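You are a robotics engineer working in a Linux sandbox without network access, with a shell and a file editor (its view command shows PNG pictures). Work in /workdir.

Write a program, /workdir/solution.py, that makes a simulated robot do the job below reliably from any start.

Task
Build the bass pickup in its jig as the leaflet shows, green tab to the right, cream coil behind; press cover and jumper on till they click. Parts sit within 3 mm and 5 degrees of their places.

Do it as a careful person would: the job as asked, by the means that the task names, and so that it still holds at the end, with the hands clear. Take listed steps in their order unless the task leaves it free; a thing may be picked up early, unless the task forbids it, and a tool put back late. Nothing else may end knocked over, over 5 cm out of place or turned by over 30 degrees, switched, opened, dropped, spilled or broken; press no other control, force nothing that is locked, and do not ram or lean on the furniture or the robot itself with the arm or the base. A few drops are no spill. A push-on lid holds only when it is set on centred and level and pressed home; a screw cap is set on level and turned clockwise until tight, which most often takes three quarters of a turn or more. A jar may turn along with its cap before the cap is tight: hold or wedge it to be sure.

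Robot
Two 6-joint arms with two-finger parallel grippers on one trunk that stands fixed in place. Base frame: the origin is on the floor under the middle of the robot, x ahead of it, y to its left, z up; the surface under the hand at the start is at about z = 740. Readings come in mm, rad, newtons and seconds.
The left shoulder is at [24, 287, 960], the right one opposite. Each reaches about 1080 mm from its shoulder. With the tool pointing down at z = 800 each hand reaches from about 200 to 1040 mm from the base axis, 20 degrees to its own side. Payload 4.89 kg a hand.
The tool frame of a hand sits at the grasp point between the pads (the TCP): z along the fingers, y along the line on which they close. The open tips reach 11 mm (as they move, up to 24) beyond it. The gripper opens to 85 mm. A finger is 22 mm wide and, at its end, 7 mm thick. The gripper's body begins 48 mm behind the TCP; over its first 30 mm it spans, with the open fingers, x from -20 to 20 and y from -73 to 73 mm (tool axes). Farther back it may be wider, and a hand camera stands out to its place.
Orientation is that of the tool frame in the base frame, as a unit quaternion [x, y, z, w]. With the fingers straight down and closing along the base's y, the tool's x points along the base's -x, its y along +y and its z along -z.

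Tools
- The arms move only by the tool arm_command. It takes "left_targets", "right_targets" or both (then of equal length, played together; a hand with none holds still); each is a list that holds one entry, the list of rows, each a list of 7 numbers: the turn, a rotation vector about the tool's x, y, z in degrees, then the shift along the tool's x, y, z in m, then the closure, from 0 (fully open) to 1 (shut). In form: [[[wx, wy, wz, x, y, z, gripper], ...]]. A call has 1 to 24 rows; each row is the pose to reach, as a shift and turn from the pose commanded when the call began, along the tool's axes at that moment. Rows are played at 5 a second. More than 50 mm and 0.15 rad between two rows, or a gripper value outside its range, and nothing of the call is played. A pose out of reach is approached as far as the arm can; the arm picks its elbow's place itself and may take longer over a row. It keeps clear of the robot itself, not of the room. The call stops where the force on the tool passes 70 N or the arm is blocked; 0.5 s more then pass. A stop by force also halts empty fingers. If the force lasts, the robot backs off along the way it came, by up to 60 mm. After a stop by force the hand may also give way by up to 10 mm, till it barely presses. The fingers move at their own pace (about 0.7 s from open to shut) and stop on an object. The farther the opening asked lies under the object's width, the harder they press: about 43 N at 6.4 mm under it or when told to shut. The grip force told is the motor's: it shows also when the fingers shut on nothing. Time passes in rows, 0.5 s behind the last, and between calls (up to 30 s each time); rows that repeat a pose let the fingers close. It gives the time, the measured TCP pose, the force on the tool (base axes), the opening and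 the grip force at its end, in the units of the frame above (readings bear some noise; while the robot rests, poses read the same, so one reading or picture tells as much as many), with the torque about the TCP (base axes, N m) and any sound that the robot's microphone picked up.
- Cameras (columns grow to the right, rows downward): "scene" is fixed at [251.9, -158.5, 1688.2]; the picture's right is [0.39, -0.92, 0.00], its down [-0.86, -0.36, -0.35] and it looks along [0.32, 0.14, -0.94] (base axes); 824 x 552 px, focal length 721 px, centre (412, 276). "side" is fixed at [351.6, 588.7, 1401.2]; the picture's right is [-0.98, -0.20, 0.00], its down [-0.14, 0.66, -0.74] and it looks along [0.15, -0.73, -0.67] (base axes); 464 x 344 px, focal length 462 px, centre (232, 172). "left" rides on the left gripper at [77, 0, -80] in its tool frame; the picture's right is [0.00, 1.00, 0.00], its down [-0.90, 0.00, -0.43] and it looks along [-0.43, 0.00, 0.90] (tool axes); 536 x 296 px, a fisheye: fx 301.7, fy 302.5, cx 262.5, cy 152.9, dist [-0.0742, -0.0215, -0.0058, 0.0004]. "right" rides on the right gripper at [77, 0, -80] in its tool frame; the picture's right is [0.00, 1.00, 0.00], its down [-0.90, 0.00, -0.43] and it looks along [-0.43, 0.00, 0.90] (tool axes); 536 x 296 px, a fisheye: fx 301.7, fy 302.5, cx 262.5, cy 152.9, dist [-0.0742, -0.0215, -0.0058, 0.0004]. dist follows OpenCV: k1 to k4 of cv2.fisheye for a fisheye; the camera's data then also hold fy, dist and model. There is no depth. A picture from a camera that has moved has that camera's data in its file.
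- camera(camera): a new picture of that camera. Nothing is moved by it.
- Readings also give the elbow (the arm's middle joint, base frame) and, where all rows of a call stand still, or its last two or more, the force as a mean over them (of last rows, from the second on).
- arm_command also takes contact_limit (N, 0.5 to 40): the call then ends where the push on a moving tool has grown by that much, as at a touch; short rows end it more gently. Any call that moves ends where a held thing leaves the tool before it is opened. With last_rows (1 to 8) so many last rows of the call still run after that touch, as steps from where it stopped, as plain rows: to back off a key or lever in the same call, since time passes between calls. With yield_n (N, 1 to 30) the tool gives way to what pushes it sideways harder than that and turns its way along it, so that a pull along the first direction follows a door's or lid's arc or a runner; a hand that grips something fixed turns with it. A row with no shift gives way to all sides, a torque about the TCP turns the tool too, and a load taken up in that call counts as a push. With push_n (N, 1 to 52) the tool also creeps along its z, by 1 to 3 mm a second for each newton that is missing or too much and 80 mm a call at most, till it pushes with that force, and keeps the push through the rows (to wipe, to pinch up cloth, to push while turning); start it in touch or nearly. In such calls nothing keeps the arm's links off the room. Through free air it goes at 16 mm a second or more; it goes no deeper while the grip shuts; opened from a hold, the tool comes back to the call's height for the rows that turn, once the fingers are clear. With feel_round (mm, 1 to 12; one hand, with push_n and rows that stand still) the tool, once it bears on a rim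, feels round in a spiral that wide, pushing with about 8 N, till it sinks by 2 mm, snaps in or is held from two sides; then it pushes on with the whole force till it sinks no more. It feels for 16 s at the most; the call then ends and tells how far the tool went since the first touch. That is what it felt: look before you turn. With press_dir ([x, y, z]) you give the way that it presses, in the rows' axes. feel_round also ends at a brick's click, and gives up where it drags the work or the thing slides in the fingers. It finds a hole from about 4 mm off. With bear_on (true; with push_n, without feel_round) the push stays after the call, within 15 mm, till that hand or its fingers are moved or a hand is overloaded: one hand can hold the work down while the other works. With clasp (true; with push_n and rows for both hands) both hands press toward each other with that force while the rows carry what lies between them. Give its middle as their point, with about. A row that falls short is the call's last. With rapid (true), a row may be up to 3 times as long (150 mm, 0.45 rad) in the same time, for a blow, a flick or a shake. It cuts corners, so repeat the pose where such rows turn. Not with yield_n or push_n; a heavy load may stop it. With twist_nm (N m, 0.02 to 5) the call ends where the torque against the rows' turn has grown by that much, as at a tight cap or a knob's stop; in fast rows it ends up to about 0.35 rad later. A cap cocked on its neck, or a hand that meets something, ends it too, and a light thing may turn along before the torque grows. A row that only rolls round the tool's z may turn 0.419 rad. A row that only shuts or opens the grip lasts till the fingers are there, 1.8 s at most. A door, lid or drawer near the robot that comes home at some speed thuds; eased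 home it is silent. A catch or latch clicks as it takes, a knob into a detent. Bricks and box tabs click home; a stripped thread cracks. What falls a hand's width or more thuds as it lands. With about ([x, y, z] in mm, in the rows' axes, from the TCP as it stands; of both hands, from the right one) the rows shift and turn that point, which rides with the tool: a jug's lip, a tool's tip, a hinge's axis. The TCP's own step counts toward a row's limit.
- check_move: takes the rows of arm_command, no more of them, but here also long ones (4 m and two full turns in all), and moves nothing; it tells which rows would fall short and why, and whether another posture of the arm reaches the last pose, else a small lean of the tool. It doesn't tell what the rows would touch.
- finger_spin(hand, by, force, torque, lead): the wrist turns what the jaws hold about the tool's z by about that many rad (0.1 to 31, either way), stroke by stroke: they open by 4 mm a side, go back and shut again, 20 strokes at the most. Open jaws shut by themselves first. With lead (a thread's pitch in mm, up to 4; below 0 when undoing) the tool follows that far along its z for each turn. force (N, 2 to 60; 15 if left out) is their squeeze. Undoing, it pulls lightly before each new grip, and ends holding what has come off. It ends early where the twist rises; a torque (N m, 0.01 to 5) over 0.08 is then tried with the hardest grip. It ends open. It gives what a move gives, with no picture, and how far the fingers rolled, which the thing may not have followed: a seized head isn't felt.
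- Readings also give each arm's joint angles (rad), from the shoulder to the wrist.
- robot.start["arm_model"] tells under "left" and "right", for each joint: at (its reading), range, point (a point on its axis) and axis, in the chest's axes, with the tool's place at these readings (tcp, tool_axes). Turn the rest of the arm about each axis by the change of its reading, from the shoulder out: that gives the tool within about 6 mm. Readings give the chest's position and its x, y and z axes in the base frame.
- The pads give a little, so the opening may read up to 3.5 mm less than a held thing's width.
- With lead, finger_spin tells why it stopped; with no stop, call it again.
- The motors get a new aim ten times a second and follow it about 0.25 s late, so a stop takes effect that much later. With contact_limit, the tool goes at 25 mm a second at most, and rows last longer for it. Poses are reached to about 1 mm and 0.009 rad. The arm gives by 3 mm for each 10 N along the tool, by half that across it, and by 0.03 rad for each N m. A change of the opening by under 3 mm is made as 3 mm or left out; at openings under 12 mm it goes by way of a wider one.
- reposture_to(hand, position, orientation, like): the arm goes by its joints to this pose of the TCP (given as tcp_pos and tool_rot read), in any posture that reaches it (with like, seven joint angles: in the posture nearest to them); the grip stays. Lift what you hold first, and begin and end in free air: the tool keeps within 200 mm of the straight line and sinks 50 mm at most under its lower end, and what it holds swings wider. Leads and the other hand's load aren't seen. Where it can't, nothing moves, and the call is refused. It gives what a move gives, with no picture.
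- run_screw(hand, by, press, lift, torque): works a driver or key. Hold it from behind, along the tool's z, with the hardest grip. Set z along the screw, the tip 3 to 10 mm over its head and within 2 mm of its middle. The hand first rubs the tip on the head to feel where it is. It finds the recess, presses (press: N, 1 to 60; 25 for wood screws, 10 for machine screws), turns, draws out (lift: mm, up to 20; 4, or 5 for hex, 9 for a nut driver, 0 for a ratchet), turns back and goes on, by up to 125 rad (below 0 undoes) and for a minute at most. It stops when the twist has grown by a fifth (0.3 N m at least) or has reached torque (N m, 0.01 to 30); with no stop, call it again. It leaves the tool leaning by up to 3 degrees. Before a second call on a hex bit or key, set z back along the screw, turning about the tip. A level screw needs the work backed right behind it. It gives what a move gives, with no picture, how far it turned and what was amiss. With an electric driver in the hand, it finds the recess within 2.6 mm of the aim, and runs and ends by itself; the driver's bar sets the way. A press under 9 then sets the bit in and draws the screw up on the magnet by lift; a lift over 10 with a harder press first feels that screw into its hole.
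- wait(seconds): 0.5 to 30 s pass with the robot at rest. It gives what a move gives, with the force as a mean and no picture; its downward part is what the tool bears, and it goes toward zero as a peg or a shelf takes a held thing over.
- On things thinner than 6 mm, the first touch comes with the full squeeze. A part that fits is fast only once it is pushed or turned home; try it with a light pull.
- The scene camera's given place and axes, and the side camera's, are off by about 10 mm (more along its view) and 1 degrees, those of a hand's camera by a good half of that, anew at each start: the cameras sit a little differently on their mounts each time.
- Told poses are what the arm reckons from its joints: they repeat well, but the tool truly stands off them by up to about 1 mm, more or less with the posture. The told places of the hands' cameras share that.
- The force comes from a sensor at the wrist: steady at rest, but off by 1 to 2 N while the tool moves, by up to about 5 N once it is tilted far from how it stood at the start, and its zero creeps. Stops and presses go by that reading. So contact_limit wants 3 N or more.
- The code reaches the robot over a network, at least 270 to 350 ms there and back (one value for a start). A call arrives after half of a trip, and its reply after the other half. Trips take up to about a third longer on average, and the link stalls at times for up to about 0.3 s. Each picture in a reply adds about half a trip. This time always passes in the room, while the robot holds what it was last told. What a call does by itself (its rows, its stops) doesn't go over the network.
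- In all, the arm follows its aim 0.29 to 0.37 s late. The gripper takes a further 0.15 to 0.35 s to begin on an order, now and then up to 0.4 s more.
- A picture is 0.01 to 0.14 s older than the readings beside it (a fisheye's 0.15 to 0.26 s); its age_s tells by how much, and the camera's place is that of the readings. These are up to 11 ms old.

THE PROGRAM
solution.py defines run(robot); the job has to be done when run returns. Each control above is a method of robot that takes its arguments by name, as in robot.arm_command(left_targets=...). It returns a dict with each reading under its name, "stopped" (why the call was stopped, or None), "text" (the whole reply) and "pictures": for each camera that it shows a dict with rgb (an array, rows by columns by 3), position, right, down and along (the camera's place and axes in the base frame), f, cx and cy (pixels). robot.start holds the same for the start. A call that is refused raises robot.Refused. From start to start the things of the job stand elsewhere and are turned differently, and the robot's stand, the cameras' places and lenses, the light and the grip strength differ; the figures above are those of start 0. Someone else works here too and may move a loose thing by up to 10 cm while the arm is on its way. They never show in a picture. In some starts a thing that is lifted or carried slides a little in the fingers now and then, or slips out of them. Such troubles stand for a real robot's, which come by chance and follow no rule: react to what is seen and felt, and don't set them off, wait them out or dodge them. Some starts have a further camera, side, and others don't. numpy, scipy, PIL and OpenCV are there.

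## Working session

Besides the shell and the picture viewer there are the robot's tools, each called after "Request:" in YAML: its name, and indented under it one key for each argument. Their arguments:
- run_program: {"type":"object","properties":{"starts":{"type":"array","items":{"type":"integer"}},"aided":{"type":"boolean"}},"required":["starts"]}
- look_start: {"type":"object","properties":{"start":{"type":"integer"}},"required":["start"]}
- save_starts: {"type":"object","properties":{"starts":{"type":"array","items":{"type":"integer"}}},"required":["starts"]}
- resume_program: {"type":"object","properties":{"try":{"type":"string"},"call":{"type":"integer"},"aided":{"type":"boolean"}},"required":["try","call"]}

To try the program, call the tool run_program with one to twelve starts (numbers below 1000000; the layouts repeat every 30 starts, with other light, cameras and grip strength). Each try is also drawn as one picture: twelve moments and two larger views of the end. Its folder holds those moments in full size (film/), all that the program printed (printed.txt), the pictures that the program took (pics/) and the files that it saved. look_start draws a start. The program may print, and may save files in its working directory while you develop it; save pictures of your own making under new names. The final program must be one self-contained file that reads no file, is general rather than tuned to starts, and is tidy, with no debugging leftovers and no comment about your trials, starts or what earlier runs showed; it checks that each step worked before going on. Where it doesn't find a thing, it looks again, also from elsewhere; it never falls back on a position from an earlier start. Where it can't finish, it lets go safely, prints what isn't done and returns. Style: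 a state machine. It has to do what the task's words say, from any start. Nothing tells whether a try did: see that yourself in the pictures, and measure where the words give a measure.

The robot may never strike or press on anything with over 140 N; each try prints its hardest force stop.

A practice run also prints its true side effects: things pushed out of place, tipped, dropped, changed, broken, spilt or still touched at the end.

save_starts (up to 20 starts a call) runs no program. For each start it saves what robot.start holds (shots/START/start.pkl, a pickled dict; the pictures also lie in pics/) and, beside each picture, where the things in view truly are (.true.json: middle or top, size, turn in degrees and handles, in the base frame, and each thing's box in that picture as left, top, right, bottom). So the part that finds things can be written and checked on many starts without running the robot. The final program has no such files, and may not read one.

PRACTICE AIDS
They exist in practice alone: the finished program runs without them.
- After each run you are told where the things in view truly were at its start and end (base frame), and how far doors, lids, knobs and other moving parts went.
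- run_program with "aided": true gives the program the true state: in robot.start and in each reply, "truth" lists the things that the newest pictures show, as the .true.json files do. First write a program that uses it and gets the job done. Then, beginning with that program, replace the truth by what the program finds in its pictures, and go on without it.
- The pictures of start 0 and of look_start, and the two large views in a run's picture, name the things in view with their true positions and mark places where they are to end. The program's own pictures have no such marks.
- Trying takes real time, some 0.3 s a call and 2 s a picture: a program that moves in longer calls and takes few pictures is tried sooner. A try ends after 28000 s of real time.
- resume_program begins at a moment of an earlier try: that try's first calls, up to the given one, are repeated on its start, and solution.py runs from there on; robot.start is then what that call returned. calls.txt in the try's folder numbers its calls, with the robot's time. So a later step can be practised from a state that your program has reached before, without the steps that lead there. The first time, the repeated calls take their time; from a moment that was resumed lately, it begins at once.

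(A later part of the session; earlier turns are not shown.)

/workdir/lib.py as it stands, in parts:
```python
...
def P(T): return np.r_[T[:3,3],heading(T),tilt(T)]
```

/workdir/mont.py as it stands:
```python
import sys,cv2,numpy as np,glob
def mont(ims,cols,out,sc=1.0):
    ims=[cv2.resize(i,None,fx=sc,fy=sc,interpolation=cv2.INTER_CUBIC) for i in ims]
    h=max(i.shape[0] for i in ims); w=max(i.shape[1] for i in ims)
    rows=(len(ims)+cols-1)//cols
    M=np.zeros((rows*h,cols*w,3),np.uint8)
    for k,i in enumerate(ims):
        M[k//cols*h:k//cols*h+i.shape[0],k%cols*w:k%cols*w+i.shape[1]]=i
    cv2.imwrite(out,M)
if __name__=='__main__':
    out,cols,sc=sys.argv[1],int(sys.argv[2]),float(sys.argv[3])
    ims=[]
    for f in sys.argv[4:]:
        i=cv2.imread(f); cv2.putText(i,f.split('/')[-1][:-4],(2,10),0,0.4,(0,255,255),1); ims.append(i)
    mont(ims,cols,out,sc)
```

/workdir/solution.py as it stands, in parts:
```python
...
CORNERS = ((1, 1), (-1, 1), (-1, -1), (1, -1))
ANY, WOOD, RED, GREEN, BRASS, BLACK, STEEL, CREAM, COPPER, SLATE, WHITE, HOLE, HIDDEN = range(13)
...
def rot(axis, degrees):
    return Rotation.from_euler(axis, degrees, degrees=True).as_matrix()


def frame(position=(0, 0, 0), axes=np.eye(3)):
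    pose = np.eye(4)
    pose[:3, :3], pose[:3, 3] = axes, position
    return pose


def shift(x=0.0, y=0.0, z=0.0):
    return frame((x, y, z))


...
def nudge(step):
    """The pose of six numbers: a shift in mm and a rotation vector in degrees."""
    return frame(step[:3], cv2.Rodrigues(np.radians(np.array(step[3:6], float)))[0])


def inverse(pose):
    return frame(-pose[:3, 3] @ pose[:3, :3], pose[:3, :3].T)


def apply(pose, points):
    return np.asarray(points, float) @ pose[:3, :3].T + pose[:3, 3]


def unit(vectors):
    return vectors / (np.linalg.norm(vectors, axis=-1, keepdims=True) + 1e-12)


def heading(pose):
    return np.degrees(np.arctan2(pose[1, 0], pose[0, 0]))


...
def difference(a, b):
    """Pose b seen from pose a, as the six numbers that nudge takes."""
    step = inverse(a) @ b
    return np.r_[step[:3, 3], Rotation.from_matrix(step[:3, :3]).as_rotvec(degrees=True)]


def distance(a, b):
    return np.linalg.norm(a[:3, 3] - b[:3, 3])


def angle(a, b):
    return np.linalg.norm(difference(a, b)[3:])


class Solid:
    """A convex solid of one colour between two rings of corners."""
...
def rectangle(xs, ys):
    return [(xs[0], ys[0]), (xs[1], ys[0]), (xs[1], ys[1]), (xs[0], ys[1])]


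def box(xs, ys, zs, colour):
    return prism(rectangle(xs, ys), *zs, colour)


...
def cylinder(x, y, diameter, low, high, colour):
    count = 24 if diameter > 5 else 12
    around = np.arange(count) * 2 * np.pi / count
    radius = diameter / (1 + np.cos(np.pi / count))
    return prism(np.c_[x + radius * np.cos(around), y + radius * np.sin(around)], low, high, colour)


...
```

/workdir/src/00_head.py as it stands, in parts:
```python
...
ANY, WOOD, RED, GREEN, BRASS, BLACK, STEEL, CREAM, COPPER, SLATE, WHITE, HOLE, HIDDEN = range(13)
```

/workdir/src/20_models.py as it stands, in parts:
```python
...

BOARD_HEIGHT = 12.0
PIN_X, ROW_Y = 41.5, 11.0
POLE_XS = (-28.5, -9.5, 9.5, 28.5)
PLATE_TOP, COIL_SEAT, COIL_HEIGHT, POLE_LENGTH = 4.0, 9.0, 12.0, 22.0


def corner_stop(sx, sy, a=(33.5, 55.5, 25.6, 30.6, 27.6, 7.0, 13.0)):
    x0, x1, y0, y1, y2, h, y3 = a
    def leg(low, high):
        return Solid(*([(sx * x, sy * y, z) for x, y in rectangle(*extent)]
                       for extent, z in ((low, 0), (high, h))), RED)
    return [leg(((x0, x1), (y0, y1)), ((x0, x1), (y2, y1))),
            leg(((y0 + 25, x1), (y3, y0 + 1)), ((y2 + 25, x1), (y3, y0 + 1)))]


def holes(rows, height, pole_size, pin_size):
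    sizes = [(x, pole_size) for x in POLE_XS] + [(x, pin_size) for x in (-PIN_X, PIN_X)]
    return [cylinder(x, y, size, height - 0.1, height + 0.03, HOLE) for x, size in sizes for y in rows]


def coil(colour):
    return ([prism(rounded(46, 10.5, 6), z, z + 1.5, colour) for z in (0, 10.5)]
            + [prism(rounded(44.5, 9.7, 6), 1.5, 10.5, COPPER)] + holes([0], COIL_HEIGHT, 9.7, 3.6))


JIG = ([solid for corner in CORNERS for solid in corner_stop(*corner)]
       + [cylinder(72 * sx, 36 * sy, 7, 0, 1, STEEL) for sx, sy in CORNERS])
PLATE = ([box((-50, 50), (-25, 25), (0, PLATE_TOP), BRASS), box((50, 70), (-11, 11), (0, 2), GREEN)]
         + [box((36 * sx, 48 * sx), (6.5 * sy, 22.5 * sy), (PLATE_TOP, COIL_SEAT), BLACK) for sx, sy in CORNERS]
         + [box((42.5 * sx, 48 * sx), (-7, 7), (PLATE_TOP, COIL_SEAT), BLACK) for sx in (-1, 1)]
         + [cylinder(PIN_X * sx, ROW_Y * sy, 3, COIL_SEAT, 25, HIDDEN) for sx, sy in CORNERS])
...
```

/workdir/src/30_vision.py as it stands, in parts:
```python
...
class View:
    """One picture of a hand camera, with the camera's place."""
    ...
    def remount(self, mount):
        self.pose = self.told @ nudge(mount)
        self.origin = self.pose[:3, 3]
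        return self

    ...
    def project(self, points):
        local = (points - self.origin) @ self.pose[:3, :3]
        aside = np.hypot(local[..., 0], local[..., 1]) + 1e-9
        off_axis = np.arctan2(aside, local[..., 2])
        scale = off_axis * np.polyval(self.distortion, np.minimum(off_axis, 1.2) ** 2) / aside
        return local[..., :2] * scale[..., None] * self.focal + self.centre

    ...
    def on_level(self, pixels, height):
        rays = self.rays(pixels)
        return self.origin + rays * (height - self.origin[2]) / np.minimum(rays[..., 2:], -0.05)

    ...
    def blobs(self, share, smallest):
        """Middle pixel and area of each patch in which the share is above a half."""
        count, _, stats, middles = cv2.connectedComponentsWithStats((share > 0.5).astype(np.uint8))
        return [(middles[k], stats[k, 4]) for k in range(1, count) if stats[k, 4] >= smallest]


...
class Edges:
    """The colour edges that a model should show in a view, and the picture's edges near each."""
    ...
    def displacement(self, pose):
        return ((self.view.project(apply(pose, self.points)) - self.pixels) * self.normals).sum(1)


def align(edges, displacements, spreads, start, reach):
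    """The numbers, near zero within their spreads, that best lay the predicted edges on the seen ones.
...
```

```bash
cd /workdir; python3 - <<'E'
import re
s=open('src/20_models.py').read()
a=s.index('def corner_stop'); b=s.index('def holes')
s=s[:a]+'''def corner_stop(sx, sy):
    def leg(foot, top):
        return Solid(*([(sx * x, sy * y, z) for x, y in rectangle(*extent)]
                       for extent, z in ((foot, 0.8), (top, 5.5))), RED)
    return [leg(((34, 56), (25.3, 31)), ((34, 56), (26.7, 31))),
            leg(((50.3, 56), (13, 27)), ((51.7, 56), (13, 27)))]


'''+s[b:]
s=s.replace('4.0, 9.0, 12.0, 22.0','2.0, 7.0, 12.0, 22.0').replace('cylinder(72 * sx, 36 * sy, 7, 0, 1, STEEL)','cylinder(72 * sx, 36 * sy, 6.2, 0.6, 1.1, STEEL)')
s=s.replace('box((-50, 50), (-25, 25), (0, PLATE_TOP), BRASS), box((50, 70), (-11, 11), (0, 2), GREEN)','box((-49.6, 49.6), (-24.5, 24.5), (0, PLATE_TOP), BRASS), box((49.6, 70), (-11, 11), (0, 1.6), GREEN)')
s=s.replace('(36 * sx, 48 * sx), (6.5 * sy, 22.5 * sy)','(36 * sx, 47.5 * sx), (6.5 * sy, 22.3 * sy)').replace('(42.5 * sx, 48 * sx)','(42.5 * sx, 47.5 * sx)')
open('src/20_models.py','w').write(s)
E
cat > src/40_hand.py <<'E'
# ---------------------------------------------------------------- the hands

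BENCH_GUESS = 740.0
FULL_OPENING = 85.0
FINGERS_DOWN = np.diag([-1.0, 1.0, -1.0])
CAMERA_PLACE, CAMERA_SIGHT = np.array([77.0, 0.0, -80.0]), unit(np.array([-0.43, 0.0, 0.9]))


def tip_length(opening):
    """How far the finger tips reach beyond the TCP."""
    return np.interp(opening, (0, 12, 21, 34.5, 51, 68.4, 85), (23.8, 24.2, 24.0, 23.2, 20.8, 16.8, 11.0))


def between(a, b, share):
    step = difference(a, b) * share
    return a @ nudge(step)


class Hand:
    """One arm with its gripper and camera. Poses are kept in the base frame."""

    def __init__(self, robot, side):
        self.robot, self.side = robot, side
        self.mount = np.zeros(6)
        self.closure = 0.0
        self._read(robot.start)
        self.aim = self.pose
        self.told_camera = inverse(self.pose) @ View(robot.start["pictures"][side]).told

    def _read(self, reply):
        def reading(name):
            return np.array(reply[f"{self.side}_{name}"], float)
        self.reply = reply
        self.pose = frame(reading("tcp_pos"), Rotation.from_quat(reading("tool_rot")).as_matrix())
        self.joints, self.force = reading("joint angles"), reading("ft_force")
        self.opening = float(reading("gripper_width"))

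    def _play(self, poses, **options):
        """Plays one row for each pose; tells whether the call ran to its end."""
        rows = []
        for pose in poses:
            step = difference(self.aim, pose)
            rows.append([float(value) for value in (*step[3:], *step[:3] / 1000, self.closure)])
        start = self.aim
        self._read(self.robot.arm_command(**{self.side + "_targets": [rows]}, **options))
        self.aim = poses[-1]
        if self.reply["stopped"]:
            way = self.aim[:3, 3] - start[:3, 3]
            share = (self.pose[:3, 3] - start[:3, 3]) @ way / max(way @ way, 1e-6)
            self.aim = between(start, self.aim, share) if way @ way > 1 else self.aim
        if distance(self.aim, self.pose) > 3 or angle(self.aim, self.pose) > 2:
            self.aim = self.pose
        return not self.reply["stopped"]

    def go(self, *goals, pace=40.0, hold=0, **options):
        """Moves in straight lines through the goals; tells whether nothing stopped it."""
        poses, last = [], self.aim
        for goal in goals:
            count = int(np.ceil(max(distance(last, goal) / pace, angle(last, goal) / 8, 1e-6)))
            poses += [between(last, goal, (k + 1) / count) for k in range(count)]
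            last = goal
        poses += [last] * hold
        return all(self._play(poses[k:k + 24], **options) for k in range(0, len(poses), 24))

    def set_opening(self, opening):
        self.closure = float(np.clip(1 - opening / FULL_OPENING, 0, 1))
        self.go(hold=4)

    def look(self):
        view = View(self.robot.camera(camera=self.side)["pictures"][self.side], self.mount)
        view.tool, view.opening = self.aim, self.opening
        return view


def viewpoint(target, span, yaw=0.0, pitch=0.0):
    """The tool pose from which the camera looks at the target over that span.

    At yaw 0 the camera is on the robot's side of the fingers; at pitch 25 it looks straight down.
    """
    axes = rot("z", yaw) @ rot("y", pitch) @ FINGERS_DOWN
    return frame(target - axes @ (CAMERA_PLACE + span * CAMERA_SIGHT), axes)


E
cat > src/50_jig.py <<'E'
# ---------------------------------------------------------------- finding the jig

STOP_MIDDLES = np.array([(48.0 * sx, 25.0 * sy, 3.0) for sx, sy in CORNERS])


def spot_jig(view, height):
    """The jig's rough pose and the pixels of its four red corner stops, if the view shows them."""
    pixels = np.array([pixel for pixel, _ in view.blobs(view.colours[..., RED], 25)]).reshape(-1, 2)
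    spots = view.on_level(pixels, height + 3)[:, :2] @ (1, 1j)
    pattern = STOP_MIDDLES[:, :2] @ (1, 1j)
    best, least = None, 4.0
    for a, b in itertools.permutations(spots, 2):
        middle, twist = (a + b) / 2, (a - b) / (pattern[0] - pattern[2])
        gaps = np.abs(middle + twist * pattern[:, None] - spots)
        if 0.8 < abs(twist) < 1.25 and -twist.imag > abs(twist.real) and gaps.min(1).max() < least:
            least = gaps.min(1).max()
            best = frame((middle.real, middle.imag, height), rot("z", np.angle(twist, deg=True))), pixels[gaps.argmin(1)]
    return best


def calibrate(views, height, height_spread):
    """The camera's offset on its mount, the jig's pose and the match, from views of the empty jig."""
    spotted = [(view, found) for view in views if (found := spot_jig(view, height))]
    if len(spotted) < 5:
        return None
    guess = spotted[0][1][0]
    spreads = np.array([50, 50, height_spread, 0.03, 0.03, 10, 20, 20, 30, 2, 2, 2])

    def misses(numbers):
        stops = apply(guess @ nudge(numbers), STOP_MIDDLES)
        return np.r_[np.ravel([view.remount(numbers[6:]).project(stops) - pixels for view, (_, pixels) in spotted]),
                     numbers / spreads]

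    numbers = least_squares(misses, np.zeros(12), loss="soft_l1").x
    for reach in (5, 3, 3):
        edges = [Edges(view.remount(numbers[6:]), JIG, guess @ nudge(numbers), reach) for view in views]

        def displacements(trial):
            for e in edges:
                e.view.remount(trial[6:])
            return np.concatenate([e.displacement(guess @ nudge(trial)) for e in edges])

        numbers, matched = align(edges, displacements, spreads, numbers, reach)
    return numbers[6:], guess @ nudge(numbers), matched.mean()


E
cat > datarun.py <<'E'
import pickle
np.set_printoptions(suppress=True,precision=2,linewidth=170)
def run(robot):
    H={s:Hand(robot,s) for s in ('left','right')}
    TR=TRUTH[tuple(np.round(robot.start['left_tcp_pos'],-0)[:2])] if 0 else None
    things={}
    def note(r):
        for t in r.get('truth',[]) or []: things[(t['name'],tuple(t['centre']))]=t
    note(robot.start)
    out=[]
    def shot(h,tag):
        r=robot.camera(camera=h.side); note(r); p=r['pictures'][h.side]
        out.append(dict(tag=tag,side=h.side,pic=p,aim=h.aim.copy(),pose=h.pose.copy(),opening=h.opening,joints=h.joints.copy()))
        return View(p,h.mount)
    park={'left':frame([380,500,1020],FINGERS_DOWN),'right':frame([380,-500,1020],FINGERS_DOWN)}
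    for s in H: H[s].go(park[s])
    cal={}
    for s,h in H.items():
        sg=1 if s=='left' else -1
        h.go(viewpoint(np.array([620,30,752.]),330)); v=shot(h,'find')
        J=spot_jig(v,752)[0]; c=J[:3,3]
        V=[]
        for yaw,pitch,d in [(0,20,200),(0,-15,210),(45*sg,0,200),(90*sg,15,190),(90*sg,-15,210),(0,0,270),(-90*sg,15,190),(-90*sg,-15,210)]:
            h.go(viewpoint(c,d,yaw,pitch),hold=1); V.append(shot(h,'jig'))
        h.mount,J,m=calibrate(V,752,10); print(s,h.mount,J[:3,3],heading(J),m)
        h.closure=0.9; T=frame(J[:3,3]+[0,0,30],rot('z',-90*sg)@FINGERS_DOWN); h.go(T,hold=2); h.go(shift(0,0,-12)@T,pace=1,contact_limit=4); tz=h.pose[2,3]-tip_length(h.opening)
        print('touch',tz,h.aim[2,3]-tip_length(h.opening),h.force); cal[s]=(h.mount,J,tz)
        h.closure=0; h.go(shift(0,0,120)@T)
        for u,v,pitch in [(70,-170,20),(230,-170,20),(230,-50,20),(70,-50,20),(70,90,0),(230,90,0)]:
            h.go(viewpoint(apply(J,[-sg*u+30*(sg<0),v,-12]),300,0,pitch),hold=1); shot(h,'survey')
        n=0
        for (name,c),t in list(things.items()):
            if not any(k in name for k in ('pole','coil','plate','magnet','cover','jumper')) or 'tuner' in name: continue
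            if (c[1]-J[1,3])*sg<0: continue
            if 'pole' in name and t['tilt']==0:
                n+=1
                if n>2: continue
            back=c[0]-J[0,3]>30
            for yaw,pitch in ([(25,0),(-25,-10)] if back else [(40,10),(-40,-10)]):
                h.go(viewpoint(np.array(c,float),200 if back else 180,yaw,pitch),hold=1); shot(h,name)
        h.go(frame(h.aim[:3,3]+[0,0,100],FINGERS_DOWN),park[s])
    pickle.dump(dict(out=out,cal=cal,things=list(things.values()),model=robot.start['arm_model']),open('data.pkl','wb'))
E
cat src/*.py datarun.py > solution.py; python3 - <<'E'
from lib import *
D=pickle.load(open('runs/005_start12/data.pkl','rb'))
V=[View(d[1]) for d in D if d[0]=='jig']
t=time.time(); m,J,q=calibrate(V,752,10); print(m,P(J),q,time.time()-t)
m,J,q=calibrate(V,752,0.05); print(m,P(J),q)
E
```

```text
[-0.13 -2.21 19.28  0.16  0.16  0.24] [585.11   9.26 752.38 -89.91   0.03] 0.7758604622598908 0.35372018814086914
[-0.14 -2.27 19.5   0.18  0.16  0.27] [585.11   9.27 752.12 -89.93   0.02] 0.7735328242716969
```

Request:
run_program:
  starts: [0,1,2,8,11,24]
  aided: true

```text
start 0: the program ran to its end; ended at 197 s after 110 calls; force stops 0; side effects: none; picture: runs/007_start0/film.png
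truly, at the start (base frame, mm): brass base plate middle [445.0, 66.0, 761.0], turned -78.0 degrees; bar magnet middle [555.0, 143.0, 753.0], turned -83.0 degrees; cream wound coil middle [683.0, -227.0, 746.0], turned -74.0 degrees; black wound coil middle [630.0, -262.0, 746.0], turned -91.0 degrees; steel pole piece middle [482.0, 210.0, 751.0], turned -105.0 degrees; steel pole piece middle [577.0, -32.0, 751.0], turned -65.0 degrees; steel pole piece middle [582.0, -176.0, 751.0], turned -26.0 degrees; steel pole piece middle [661.0, -158.0, 751.0], turned -37.0 degrees; steel pole piece middle [582.0, -207.0, 751.0], turned 164.0 degrees; steel pole piece middle [540.0, 56.0, 751.0], turned -15.0 degrees; steel pole piece middle [621.0, -157.0, 751.0], turned 82.0 degrees; steel pole piece middle [544.0, -37.0, 751.0], turned 163.0 degrees; black pickup cover middle [675.0, 107.0, 750.0], turned -110.0 degrees; red jumper middle [559.0, -277.0, 746.0], turned -102.0 degrees; tuner plate middle [561.0, -388.0, 746.0], turned -94.0 degrees; white polish bottle middle [499.0, 323.0, 788.0], turned -90.0 degrees
truly, at the end (base frame, mm): brass base plate middle [445.0, 66.0, 761.0], turned -78.0 degrees; bar magnet middle [555.0, 143.0, 753.0], turned -83.0 degrees; cream wound coil middle [683.0, -227.0, 746.0], turned -74.0 degrees; black wound coil middle [630.0, -262.0, 746.0], turned -91.0 degrees; steel pole piece middle [482.0, 210.0, 751.0], turned -105.0 degrees; steel pole piece middle [577.0, -32.0, 751.0], turned -65.0 degrees; steel pole piece middle [582.0, -176.0, 751.0], turned -26.0 degrees; steel pole piece middle [661.0, -158.0, 751.0], turned -37.0 degrees; steel pole piece middle [582.0, -207.0, 751.0], turned 164.0 degrees; steel pole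 piece middle [540.0, 56.0, 751.0], turned -15.0 degrees; steel pole piece middle [621.0, -157.0, 751.0], turned 82.0 degrees; steel pole piece middle [544.0, -37.0, 751.0], turned 163.0 degrees; black pickup cover middle [675.0, 107.0, 750.0], turned -110.0 degrees; red jumper middle [559.0, -277.0, 746.0], turned -102.0 degrees; walnut care case middle [447.0, 474.0, 764.0], turned -90.0 degrees; brass bush middle [461.0, -520.0, 757.0], turned -90.0 degrees
left [ 2.18 -1.99 -5.62  0.38  0.17  0.23] [634.71 -39.27 753.62] -90.22663608393515 0.7674802671504914
touch 753.4066666666666 753.4066666666666 [-0.1  0.  -0.1]
right [ 3.27  0.91 -2.18 -0.85 -0.08  0.18] [635.49 -40.01 752.16] -89.96664183053717 0.768208120263597
touch 754.1366666666668 754.1366666666668 [ 0.2 -0.1  0.6]

start 1: the program ran to its end; ended at 201 s after 110 calls; force stops 0; side effects: none; picture: runs/007_start1/film.png
truly, at the start (base frame, mm): brass base plate middle [431.0, 208.0, 758.0], turned 96.0 degrees; bar magnet middle [562.0, 196.0, 753.0], turned -84.0 degrees; cream wound coil middle [696.0, -120.0, 746.0], turned -104.0 degrees; black wound coil middle [569.0, -163.0, 746.0], turned -89.0 degrees; steel pole piece middle [592.0, 111.0, 751.0], turned -59.0 degrees; steel pole piece middle [553.0, 18.0, 751.0], turned 69.0 degrees; steel pole piece middle [545.0, -91.0, 751.0], turned -2.0 degrees; steel pole piece middle [534.0, 50.0, 751.0], turned 169.0 degrees; steel pole piece middle [520.0, -9.0, 751.0], turned 94.0 degrees; steel pole piece middle [525.0, 122.0, 751.0], turned 150.0 degrees; steel pole piece middle [658.0, -274.0, 751.0], turned 89.0 degrees; steel pole piece middle [423.0, 75.0, 751.0], turned 25.0 degrees; black pickup cover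 middle [773.0, 282.0, 750.0], turned 173.0 degrees; red jumper middle [642.0, -144.0, 746.0], turned -89.0 degrees; white polish bottle middle [499.0, 373.0, 788.0], turned -90.0 degrees; blue wax stick middle [557.0, 367.0, 771.0], turned -90.0 degrees
truly, at the end (base frame, mm): brass base plate middle [431.0, 208.0, 758.0], turned 96.0 degrees; bar magnet middle [562.0, 196.0, 753.0], turned -84.0 degrees; cream wound coil middle [696.0, -120.0, 746.0], turned -104.0 degrees; black wound coil middle [569.0, -163.0, 746.0], turned -89.0 degrees; steel pole piece middle [592.0, 111.0, 751.0], turned -59.0 degrees; steel pole piece middle [553.0, 18.0, 751.0], turned 69.0 degrees; steel pole piece middle [545.0, -91.0, 751.0], turned -2.0 degrees; steel pole piece middle [534.0, 50.0, 751.0], turned 169.0 degrees; steel pole piece middle [520.0, -9.0, 751.0], turned 94.0 degrees; steel pole piece middle [525.0, 122.0, 751.0], turned 150.0 degrees; steel pole piece middle [658.0, -274.0, 751.0], turned 89.0 degrees; steel pole piece middle [423.0, 75.0, 751.0], turned 25.0 degrees; black pickup cover middle [773.0, 282.0, 750.0], turned 173.0 degrees; red jumper middle [642.0, -144.0, 746.0], turned -89.0 degrees; walnut care case middle [447.0, 524.0, 764.0], turned -90.0 degrees; brass bush middle [461.0, -520.0, 757.0], turned -90.0 degrees
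left [ 1.03  0.86  7.04 -0.3   0.49 -0.74] [634.56  10.37 753.72] -89.85277694153392 0.7804840086433906
touch 754.2299999999999 754.2299999999999 [ 0.5 -0.6  0.8]
right [ 2.03 -1.94 -2.51 -0.44  0.94 -0.42] [635.32  10.26 752.64] -89.7839815559331 0.7582833244128488
touch 754.3299999999999 754.3299999999999 [ 0.1 -0.5  0.7]

start 2: the program ran to its end; ended at 199 s after 110 calls; force stops 0; side effects: none; picture: runs/007_start2/film.png
truly, at the start (base frame, mm): brass base plate middle [542.0, 291.0, 761.0], turned -94.0 degrees; bar magnet middle [491.0, 246.0, 753.0], turned -90.0 degrees; cream wound coil middle [634.0, -119.0, 746.0], turned -77.0 degrees; black wound coil middle [531.0, -93.0, 746.0], turned -109.0 degrees; steel pole piece middle [376.0, 45.0, 751.0], turned 29.0 degrees; steel pole piece middle [373.0, 172.0, 751.0], turned 50.0 degrees; steel pole piece middle [670.0, 22.0, 751.0], turned 172.0 degrees; steel pole piece middle [661.0, 54.0, 751.0], turned 28.0 degrees; steel pole piece middle [558.0, -169.0, 751.0], turned 91.0 degrees; steel pole piece middle [459.0, -19.0, 751.0], turned -119.0 degrees; steel pole piece middle [578.0, -75.0, 751.0], turned 60.0 degrees; steel pole piece middle [550.0, 152.0, 751.0], turned -155.0 degrees; black pickup cover middle [642.0, 213.0, 750.0], turned -97.0 degrees; red jumper middle [655.0, -45.0, 746.0], turned -83.0 degrees; blue wax stick middle [507.0, 417.0, 771.0], turned -90.0 degrees; black paste jar middle [561.0, 423.0, 761.0], turned -90.0 degrees
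truly, at the end (base frame, mm): brass base plate middle [542.0, 291.0, 761.0], turned -94.0 degrees; bar magnet middle [491.0, 246.0, 753.0], turned -90.0 degrees; cream wound coil middle [634.0, -119.0, 746.0], turned -77.0 degrees; black wound coil middle [531.0, -93.0, 746.0], turned -109.0 degrees; steel pole piece middle [376.0, 45.0, 751.0], turned 29.0 degrees; steel pole piece middle [373.0, 172.0, 751.0], turned 50.0 degrees; steel pole piece middle [670.0, 22.0, 751.0], turned 172.0 degrees; steel pole piece middle [661.0, 54.0, 751.0], turned 28.0 degrees; steel pole piece middle [558.0, -169.0, 751.0], turned 91.0 degrees; steel pole piece middle [459.0, -19.0, 751.0], turned -119.0 degrees; steel pole piece middle [578.0, -75.0, 751.0], turned 60.0 degrees; steel pole piece middle [550.0, 152.0, 751.0], turned -155.0 degrees; black pickup cover middle [642.0, 213.0, 750.0], turned -97.0 degrees; red jumper middle [655.0, -45.0, 746.0], turned -83.0 degrees; white polish bottle middle [449.0, 423.0, 788.0], turned -90.0 degrees; brass slide middle [387.0, 417.0, 769.0], turned -90.0 degrees
left [ 2.06 -3.23  0.6  -0.56 -0.69 -0.43] [584.83  59.42 754.24] -89.88804919205208 0.7916796063404584
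touch 754.2333333333332 754.2333333333332 [0.3 0.3 0.5]
right [-3.62  6.63 12.76 -0.59 -0.15  0.57] [584.79  59.71 752.16] -90.22368594182582 0.7437143557895664
touch 754.31 754.31 [-0.5 -0.2  1.3]

start 8: the program ran to its end; ended at 199 s after 110 calls; force stops 0; side effects: none; picture: runs/007_start8/film.png
truly, at the start (base frame, mm): brass base plate middle [478.0, 143.0, 759.0], turned -179.0 degrees; bar magnet middle [504.0, 249.0, 753.0], turned -85.0 degrees; cream wound coil middle [635.0, -81.0, 746.0], turned 120.0 degrees; black wound coil middle [535.0, -124.0, 746.0], turned -79.0 degrees; steel pole piece middle [659.0, 114.0, 751.0], turned 89.0 degrees; steel pole piece middle [482.0, -52.0, 751.0], turned -171.0 degrees; steel pole piece middle [481.0, 62.0, 751.0], turned 113.0 degrees; steel pole piece middle [431.0, 296.0, 751.0], turned -106.0 degrees; steel pole piece middle [446.0, 202.0, 751.0], turned 103.0 degrees; steel pole piece middle [515.0, 95.0, 751.0], turned 42.0 degrees; steel pole piece middle [515.0, -34.0, 751.0], turned -131.0 degrees; steel pole piece middle [450.0, -136.0, 751.0], turned 64.0 degrees; black pickup cover middle [643.0, 246.0, 750.0], turned -93.0 degrees; red jumper middle [545.0, -53.0, 746.0], turned 92.0 degrees; white polish bottle middle [449.0, 423.0, 788.0], turned -90.0 degrees; blue wax stick middle [507.0, 417.0, 771.0], turned -90.0 degrees
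truly, at the end (base frame, mm): brass base plate middle [478.0, 143.0, 759.0], turned -179.0 degrees; bar magnet middle [504.0, 249.0, 753.0], turned -85.0 degrees; cream wound coil middle [635.0, -81.0, 746.0], turned 120.0 degrees; black wound coil middle [535.0, -124.0, 746.0], turned -79.0 degrees; steel pole piece middle [659.0, 114.0, 751.0], turned 89.0 degrees; steel pole piece middle [482.0, -52.0, 751.0], turned -171.0 degrees; steel pole piece middle [481.0, 62.0, 751.0], turned 113.0 degrees; steel pole piece middle [431.0, 296.0, 751.0], turned -106.0 degrees; steel pole piece middle [446.0, 202.0, 751.0], turned 103.0 degrees; steel pole piece middle [515.0, 95.0, 751.0], turned 42.0 degrees; steel pole piece middle [515.0, -34.0, 751.0], turned -131.0 degrees; steel pole piece middle [450.0, -136.0, 751.0], turned 64.0 degrees; black pickup cover middle [643.0, 246.0, 750.0], turned -93.0 degrees; red jumper middle [545.0, -53.0, 746.0], turned 92.0 degrees; white polish bottle middle [449.0, 423.0, 788.0], turned -90.0 degrees; brass slide middle [387.0, 417.0, 769.0], turned -90.0 degrees
left [-3.04 -3.06 -7.72 -0.32  0.08  0.25] [585.43  59.89 754.73] -90.193343425008 0.7761562025064374
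touch 754.3199999999999 754.3199999999999 [0.2 0.  0.3]
right [-7.7  -1.45  2.02 -0.21  0.34 -0.14] [584.62  60.05 752.2 ] -89.74113580978947 0.7482594312782892
touch 754.29 754.29 [-0.8  0.3  0.3]

start 11: the program ran to its end; ended at 195 s after 114 calls; force stops 0; side effects: none; picture: runs/007_start11/film.png
truly, at the start (base frame, mm): brass base plate middle [547.0, -122.0, 752.0], turned 121.0 degrees; bar magnet middle [566.0, 143.0, 753.0], turned -90.0 degrees; cream wound coil middle [680.0, -271.0, 746.0], turned -74.0 degrees; black wound coil middle [594.0, -262.0, 746.0], turned -106.0 degrees; steel pole piece middle [419.0, -62.0, 751.0], turned -55.0 degrees; steel pole piece middle [629.0, 85.0, 745.0], turned -179.0 degrees; steel pole piece middle [716.0, 97.0, 751.0], turned 131.0 degrees; steel pole piece middle [707.0, -153.0, 751.0], turned 138.0 degrees; steel pole piece middle [437.0, -315.0, 751.0], turned -80.0 degrees; steel pole piece middle [684.0, 85.0, 751.0], turned -138.0 degrees; steel pole piece middle [643.0, -184.0, 751.0], turned 157.0 degrees; steel pole piece middle [515.0, -312.0, 751.0], turned -139.0 degrees; black pickup cover middle [724.0, 236.0, 750.0], turned 1.0 degrees; red jumper middle [537.0, 18.0, 746.0], turned 162.0 degrees; black paste jar middle [611.0, 323.0, 761.0], turned -90.0 degrees; blue wax stick middle [557.0, 317.0, 771.0], turned -90.0 degrees
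truly, at the end (base frame, mm): brass base plate middle [547.0, -122.0, 752.0], turned 121.0 degrees; bar magnet middle [566.0, 143.0, 753.0], turned -90.0 degrees; cream wound coil middle [680.0, -271.0, 746.0], turned -74.0 degrees; black wound coil middle [594.0, -262.0, 746.0], turned -106.0 degrees; steel pole piece middle [419.0, -62.0, 751.0], turned -55.0 degrees; steel pole piece middle [629.0, 85.0, 745.0], turned -179.0 degrees; steel pole piece middle [716.0, 97.0, 751.0], turned 131.0 degrees; steel pole piece middle [707.0, -153.0, 751.0], turned 138.0 degrees; steel pole piece middle [437.0, -315.0, 751.0], turned -80.0 degrees; steel pole piece middle [684.0, 85.0, 751.0], turned -138.0 degrees; steel pole piece middle [643.0, -184.0, 751.0], turned 157.0 degrees; steel pole piece middle [515.0, -312.0, 751.0], turned -139.0 degrees; black pickup cover middle [724.0, 236.0, 750.0], turned 1.0 degrees; red jumper middle [537.0, 18.0, 746.0], turned 162.0 degrees; walnut care case middle [447.0, 474.0, 764.0], turned -90.0 degrees; brass bush middle [461.0, -520.0, 757.0], turned -90.0 degrees
left [ 5.4   2.6   0.65 -0.2  -0.24  0.29] [634.82 -40.42 753.7 ] -90.1592160840349 0.7944940008155269
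touch 753.52 753.52 [-0.3  0.3  0.8]
right [ 3.52 -3.67 -0.44  0.45  0.06  0.47] [635.52 -39.93 752.52] -90.35096322719642 0.7681680858802042
touch 753.92 753.92 [-0.2 -0.7  0.9]

start 24: the program ran to its end; ended at 218 s after 122 calls; force stops 0; side effects: none; picture: runs/007_start24/film.png
truly, at the start (base frame, mm): brass base plate middle [610.0, 190.0, 763.0], turned -93.0 degrees; bar magnet middle [549.0, 197.0, 753.0], turned -102.0 degrees; cream wound coil middle [669.0, -173.0, 746.0], turned -89.0 degrees; black wound coil middle [548.0, -181.0, 746.0], turned -90.0 degrees; steel pole piece middle [545.0, 112.0, 751.0], turned -60.0 degrees; steel pole piece middle [528.0, -70.0, 751.0], turned 72.0 degrees; steel pole piece middle [565.0, 10.0, 745.0], turned 93.0 degrees; steel pole piece middle [643.0, 274.0, 751.0], turned 55.0 degrees; steel pole piece middle [505.0, 183.0, 745.0], turned 110.0 degrees; steel pole piece middle [460.0, 257.0, 751.0], turned -174.0 degrees; steel pole piece middle [602.0, -131.0, 751.0], turned 136.0 degrees; steel pole piece middle [718.0, -70.0, 751.0], turned 54.0 degrees; black pickup cover middle [698.0, 231.0, 750.0], turned 88.0 degrees; red jumper middle [548.0, 41.0, 746.0], turned -23.0 degrees; blue wax stick middle [557.0, 367.0, 771.0], turned -90.0 degrees; black paste jar middle [611.0, 373.0, 761.0], turned -90.0 degrees
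truly, at the end (base frame, mm): brass base plate middle [610.0, 190.0, 763.0], turned -93.0 degrees; bar magnet middle [549.0, 197.0, 753.0], turned -102.0 degrees; cream wound coil middle [669.0, -173.0, 746.0], turned -89.0 degrees; black wound coil middle [548.0, -181.0, 746.0], turned -90.0 degrees; steel pole piece middle [545.0, 112.0, 751.0], turned -60.0 degrees; steel pole piece middle [528.0, -70.0, 751.0], turned 72.0 degrees; steel pole piece middle [565.0, 10.0, 745.0], turned 93.0 degrees; steel pole piece middle [643.0, 274.0, 751.0], turned 55.0 degrees; steel pole piece middle [505.0, 183.0, 745.0], turned 110.0 degrees; steel pole piece middle [460.0, 257.0, 751.0], turned -174.0 degrees; steel pole piece middle [602.0, -131.0, 751.0], turned 136.0 degrees; steel pole piece middle [718.0, -70.0, 751.0], turned 54.0 degrees; black pickup cover middle [698.0, 231.0, 750.0], turned 88.0 degrees; red jumper middle [548.0, 41.0, 746.0], turned -23.0 degrees; walnut care case middle [447.0, 524.0, 764.0], turned -90.0 degrees; brass bush middle [461.0, -520.0, 757.0], turned -90.0 degrees
left [ 9.21 -6.29  0.79 -0.19 -0.22  0.41] [635.6    9.79 754.52] -90.27252457323968 0.8018711086890549
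touch 754.5933333333334 754.5933333333334 [-0.2  0.1  1. ]
right [ 0.92  6.83  5.62 -0.28 -0.11 -0.38] [634.19  10.21 752.56] -90.07198701359827 0.7690818231155406
touch 754.2366666666667 754.2366666666667 [-0.5  0.5  1.3]
```

```bash
cd /workdir
cat > t2.py <<'E'
from lib import *
def proj2(view,points,ex):
    px=view.project(points); m=(px-view.centre)/view.focal; r2=(m**2).sum(-1,keepdims=True)
    return view.centre+(m*(1+ex[0]/100+ex[1]/100*r2))*view.focal+ex[2:4]
for s in (0,1,2,8,11,24):
    D=pickle.load(open(f'runs/007_start{s}/data.pkl','rb'))
    for side in ('left','right'):
        O=[o for o in D['out'] if o['side']==side]
        M=[inverse(o['aim'])@View(o['pic']).told for o in O[:9]]
        x=np.array([difference(M[0],m) for m in M])
        V=[View(o['pic']) for o in O if o['tag']=='jig']
        mount,J,tz=D['cal'][side]
        J=frame(J[:3,3],rot('z',heading(J)))
        out=[]
        for sp in ([0.001]*4,[3,.001,.001,.001],[3,3,5,5]):
            spreads=np.r_[50,50,10,.03,.03,10,20,20,30,2,2,2,sp]; n=np.r_[np.zeros(6),mount,np.zeros(4)]
            for reach in (3,3):
                E=[Edges(v.remount(n[6:12]),JIG,J@nudge(n),reach) for v in V]
                def disp(t): return np.concatenate([((proj2(e.view.remount(t[6:12]),apply(J@nudge(t),e.points),t[12:])-e.pixels)*e.normals).sum(1) for e in E])
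                n,m=align(E,disp,spreads,n,reach)
            out.append(f'z {J[2,3]+n[2]:.1f} {n[12:]} m {m.mean():.3f}')
        print(s,side,x.std(0),*out,sep=' | ')
E
python3 t2.py
```

```text
0 | left | [0.37 0.2  0.29 0.1  0.11 0.06] | z 753.6 [-0. -0. -0. -0.] m 0.768 | z 753.6 [-0.45 -0.   -0.   -0.  ] m 0.762 | z 753.9 [-2.03 -2.53 -2.03  1.31] m 0.168
0 | right | [0.29 0.55 0.38 0.08 0.11 0.17] | z 752.2 [-0. -0. -0. -0.] m 0.769 | z 752.2 [-0.14 -0.   -0.   -0.  ] m 0.767 | z 752.2 [-0.27 -2.66 -3.55  1.67] m 0.241
1 | left | [0.55 0.4  0.31 0.06 0.11 0.14] | z 753.7 [-0. -0. -0.  0.] m 0.781 | z 753.7 [-0.05 -0.   -0.    0.  ] m 0.779 | z 753.7 [-0.12 -1.14 -0.62 -0.37] m 0.764
1 | right | [0.35 0.33 0.21 0.14 0.06 0.12] | z 752.6 [-0. -0. -0.  0.] m 0.759 | z 752.7 [-0.53 -0.   -0.    0.  ] m 0.758 | z 752.7 [-0.23 -2.66  0.76  2.4 ] m 0.598
2 | left | [0.39 0.31 0.34 0.11 0.12 0.12] | z 754.2 [-0. -0. -0. -0.] m 0.792 | z 754.3 [-0.15 -0.   -0.   -0.  ] m 0.792 | z 755.2 [ 1.07 -4.1   3.32  0.81] m 0.159
2 | right | [0.61 0.31 0.23 0.14 0.14 0.17] | z 752.2 [ 0. -0.  0.  0.] m 0.745 | z 752.1 [ 0.16 -0.   -0.    0.  ] m 0.744 | z 752.2 [ 0.12 -2.13  0.99 -1.08] m 0.700
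8 | left | [0.51 0.41 0.3  0.16 0.12 0.13] | z 754.7 [ 0. -0. -0. -0.] m 0.773 | z 754.7 [ 0.25 -0.   -0.   -0.  ] m 0.772 | z 763.3 [-1.82 -0.93 -0.11  2.21] m 0.122
8 | right | [0.79 0.56 0.32 0.11 0.11 0.08] | z 752.2 [-0. -0.  0. -0.] m 0.748 | z 752.2 [-0.11 -0.    0.   -0.  ] m 0.747 | z 752.4 [-0.06 -3.76 -0.23  3.14] m 0.449
11 | left | [0.33 0.44 0.2  0.13 0.12 0.12] | z 753.7 [-0. -0. -0.  0.] m 0.793 | z 753.7 [-0.44 -0.   -0.    0.  ] m 0.795 | z 753.7 [ 0.93 -1.08  4.89 -2.89] m 0.230
11 | right | [0.61 0.5  0.25 0.12 0.13 0.14] | z 752.5 [ 0. -0. -0. -0.] m 0.768 | z 752.5 [ 0.21 -0.   -0.   -0.  ] m 0.770 | z 752.5 [-1.05 -0.49  6.12  2.76] m 0.206
24 | left | [0.39 0.23 0.26 0.12 0.14 0.1 ] | z 754.5 [ 0. -0. -0. -0.] m 0.802 | z 754.5 [ 0.2 -0.  -0.   0. ] m 0.806 | z 754.5 [ 0.51 -2.98  8.72  3.55] m 0.222
24 | right | [0.83 0.83 0.4  0.17 0.1  0.12] | z 752.6 [ 0. -0.  0. -0.] m 0.769 | z 752.5 [ 0.07 -0.    0.   -0.  ] m 0.769 | z 754.3 [-1.81  1.01  2.3  -1.07] m 0.381
```

```bash
cd /workdir; sed -i 's/^BOARD_HEIGHT = 12.0/BOARD_HEIGHT = 14.0/' src/20_models.py; cat > t2.py <<'E'
from lib import *
for s in (0,1,2,8,11,24):
    D=pickle.load(open(f'runs/007_start{s}/data.pkl','rb'))
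    for side in ('left','right'):
        O=[o for o in D['out'] if o['side']==side and o['tag']=='jig']
        V=[View(o['pic']) for o in O]
        mount,J,tz=D['cal'][side]
        out=[]
        for mode in ('told','aim'):
            if mode=='aim':
                M=inverse(O[0]['aim'])@V[0].told
                for v,o in zip(V,O): v.told=o['aim']@M
            mount,J,m=calibrate(V,tz,0.02)
            for v in V: v.remount(mount)
            d=np.array([difference(J,fit(JIG,J,[v],(3,3,3,.02,.02,2),3)[0]) for v in V])
            out.append(f'{mode} {m:.3f} {d.std(0)[[0,1,2,5]]}')
            if mode=='told' and s in(0,2): print(mount);print(d[:,[0,1,2,5]].T)
        print(s,side,*out,sep=' | ')
E
python3 t2.py
```

```text
[ 2.15 -2.01 -5.47  0.4   0.18  0.19]
[[ 0.13 -0.15 -0.06  0.06 -0.    0.12 -0.18  0.28]
 [-0.02  0.01  0.15  0.03 -0.16  0.17 -0.14  0.09]
 [ 0.5  -0.16 -0.08  0.1  -0.14 -0.01  0.01 -0.13]
 [ 0.02 -0.01  0.01  0.02 -0.01  0.02  0.01  0.03]]
0 | left | told 0.770 [0.14 0.11 0.2  0.01] | aim 0.728 [0.33 0.2  0.28 0.07]
[ 3.12  0.59 -3.92 -1.1  -0.03  0.27]
[[ 0.12 -0.15 -0.18  0.18 -0.61  0.16 -0.15  0.82]
 [ 0.47 -0.63 -0.14 -0.14  0.22  0.01  0.07 -0.2 ]
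 [-0.07 -0.22  0.06 -0.02 -0.14  0.23  0.19 -0.35]
 [-0.02  0.02  0.06  0.05  0.03 -0.01 -0.05  0.04]]
0 | right | told 0.709 [0.39 0.3  0.19 0.04] | aim 0.742 [0.15 0.23 0.27 0.16]
1 | left | told 0.776 [0.16 0.15 0.27 0.05] | aim 0.711 [0.31 0.36 0.38 0.25]
1 | right | told 0.721 [0.34 0.23 0.2  0.04] | aim 0.728 [0.22 0.22 0.21 0.12]
[ 2.06 -3.24  0.62 -0.56 -0.69 -0.41]
[[ 0.02 -0.22 -0.09  0.19 -0.03 -0.01  0.03 -0.02]
 [ 0.02  0.1   0.31 -0.14  0.12  0.08 -0.1  -0.01]
 [ 0.18 -0.38 -0.1   0.05  0.04 -0.28  0.29 -0.03]
 [ 0.01  0.08 -0.04  0.05 -0.06  0.03 -0.05 -0.03]]
2 | left | told 0.792 [0.11 0.13 0.21 0.05] | aim 0.733 [0.2  0.43 0.25 0.13]
[-3.71  5.61 10.86 -1.02 -0.11  0.75]
[[ 0.17  0.05 -0.22  0.12 -1.01  0.01 -0.12  1.05]
 [ 0.16 -0.93 -0.31 -0.09  0.34 -0.07 -0.13  0.14]
 [-0.25 -0.22  0.18  0.05  0.31  0.17  0.12 -0.51]
 [-0.07 -0.02  0.09  0.06  0.11  0.01 -0.02 -0.05]]
2 | right | told 0.683 [0.53 0.36 0.26 0.06] | aim 0.706 [0.29 0.21 0.15 0.18]
8 | left | told 0.771 [0.13 0.16 0.23 0.04] | aim 0.694 [0.46 0.21 0.46 0.13]
8 | right | told 0.697 [0.5  0.35 0.22 0.04] | aim 0.721 [0.3  0.15 0.25 0.09]
11 | left | told 0.793 [0.15 0.16 0.28 0.04] | aim 0.781 [0.23 0.13 0.36 0.14]
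11 | right | told 0.744 [0.21 0.23 0.21 0.03] | aim 0.723 [0.17 0.32 0.27 0.11]
24 | left | told 0.803 [0.15 0.15 0.26 0.02] | aim 0.767 [0.2  0.3  0.35 0.12]
24 | right | told 0.731 [0.35 0.22 0.18 0.05] | aim 0.734 [0.27 0.14 0.23 0.11]
```

```bash
cd /workdir; cat > t3.py <<'E'
from lib import *
M={'cream wound coil':coil(CREAM),'black wound coil':coil(BLACK),'black pickup cover':COVER,'bar magnet':MAGNET,'steel pole piece':POLE}
for s in (0,1,2,8,11,24):
    D=pickle.load(open(f'runs/007_start{s}/data.pkl','rb'))
    for side in ('left','right'):
        O=[o for o in D['out'] if o['side']==side]
        V=[View(o['pic']) for o in O if o['tag']=='jig']
        mount,J,tz=D['cal'][side]
        m2,J2,_=calibrate(V,tz,0.02)
        C=[o for o in O if o['tag'] not in('jig','find','survey')]
        line=f'{s} {side} J {J[2,3]:.1f}/{J2[2,3]:.1f}: '
        for a,b in zip(C[::2],C[1::2]):
            if a['tag'] not in M: continue
            c=apply(a['aim'],CAMERA_PLACE+190*CAMERA_SIGHT)
            t=min([t for t in D['things'] if t['name']==a['tag']],key=lambda t:np.linalg.norm(t['centre']-c))
            if t['tilt']: continue
            G=frame([*t['centre'][:2],t['foot_top_z'][0]],rot('z',t['yaw']))
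            r=[]
            for mm in (mount,m2):
                p,q=fit(M[a['tag']],G,[View(x['pic'],mm) for x in (a,b)],(3,3,3,.05,.05,2),6); r.append(p[:3,3]-G[:3,3])
            line+=f"{a['tag'][:5]+a['tag'][-3:]} {r[0][2]:.1f}/{r[1][2]:.1f} xy {r[1][0]:.1f},{r[1][1]:.1f} q{q:.2f} | "
        print(line)
E
python3 t3.py
```

```text
0 left J 753.6/753.4: bar mnet 0.2/0.2 xy -0.6,1.0 q0.67 | steelece -0.6/-0.9 xy -0.2,0.4 q0.98 | steelece -0.5/-0.6 xy -0.2,0.2 q0.99 | blackver -0.8/-1.0 xy -0.2,0.9 q0.78 | 
0 right J 752.2/754.1: creamoil -1.4/-0.1 xy 0.3,0.2 q0.78 | blackoil -1.3/-0.3 xy 0.8,-0.3 q0.75 | steelece -0.9/0.3 xy -0.0,0.9 q0.98 | steelece -0.2/0.1 xy 0.4,0.2 q0.99 | 
1 left J 753.7/754.2: bar mnet 0.1/0.4 xy 0.1,0.6 q0.72 | steelece -0.1/-0.0 xy -0.3,-0.4 q0.99 | steelece -0.3/-0.2 xy 0.1,0.3 q0.99 | blackver -0.5/-0.1 xy -0.1,0.3 q0.80 | 
1 right J 752.6/754.3: creamoil -1.0/-0.1 xy 1.0,0.0 q0.70 | blackoil -0.8/0.2 xy 0.5,-0.1 q0.68 | steelece -0.7/0.9 xy -0.8,0.8 q0.91 | steelece -1.1/0.1 xy 0.0,0.5 q0.99 | 
2 left J 754.2/754.2: bar mnet 0.3/0.2 xy 0.0,-0.4 q0.67 | steelece -0.2/0.2 xy 0.3,-0.6 q0.97 | steelece -0.3/-0.3 xy 0.5,-1.2 q0.98 | blackver -0.2/-0.2 xy 0.2,0.0 q0.78 | 
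2 right J 752.2/754.3: creamoil -1.5/-0.3 xy -0.5,0.2 q0.79 | blackoil -1.8/-1.1 xy -0.7,-0.3 q0.82 | steelece -0.9/-0.8 xy -0.3,0.8 q0.98 | steelece -1.2/-0.7 xy -0.3,0.1 q0.99 | 
8 left J 754.7/754.3: bar mnet 0.9/0.7 xy 0.7,-0.2 q0.58 | steelece 0.9/0.5 xy 0.4,-0.1 q0.98 | steelece 0.7/0.3 xy 1.1,-0.6 q0.98 | blackver 0.4/0.1 xy 0.7,0.1 q0.74 | 
8 right J 752.2/754.3: creamoil -1.5/-0.1 xy -0.4,0.1 q0.79 | blackoil -1.1/-0.2 xy -0.1,0.2 q0.72 | steelece -1.3/0.2 xy -1.0,0.5 q0.90 | steelece -2.0/-1.1 xy -0.5,0.3 q0.98 | 
11 left J 753.7/753.5: bar mnet 0.2/0.2 xy -0.2,0.2 q0.71 | steelece -0.6/-0.7 xy 0.6,-1.1 q0.99 | steelece -0.3/-0.0 xy -0.5,0.1 q0.99 | blackver -0.5/-0.6 xy -0.2,-0.5 q0.81 | 
11 right J 752.5/753.9: creamoil -1.3/-0.3 xy 1.1,0.0 q0.79 | blackoil -0.4/0.4 xy 0.3,0.1 q0.79 | steelece -1.1/-0.0 xy 0.1,0.8 q0.97 | steelece -0.5/0.3 xy 0.2,-0.1 q0.99 | 
24 left J 754.5/754.6: bar mnet 0.4/0.5 xy 1.1,-0.5 q0.68 | steelece 0.6/0.7 xy 0.6,-0.6 q0.98 | steelece 0.8/0.5 xy 1.1,-0.4 q0.96 | blackver 0.6/0.6 xy 0.7,-0.2 q0.78 | 
24 right J 752.6/754.2: creamoil -0.7/0.2 xy -0.8,0.2 q0.76 | blackoil -0.5/0.1 xy -1.0,0.9 q0.77 | steelece -0.8/-0.6 xy -0.6,0.3 q0.99 | steelece -0.8/-0.6 xy -1.3,-0.3 q0.99 | 
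```

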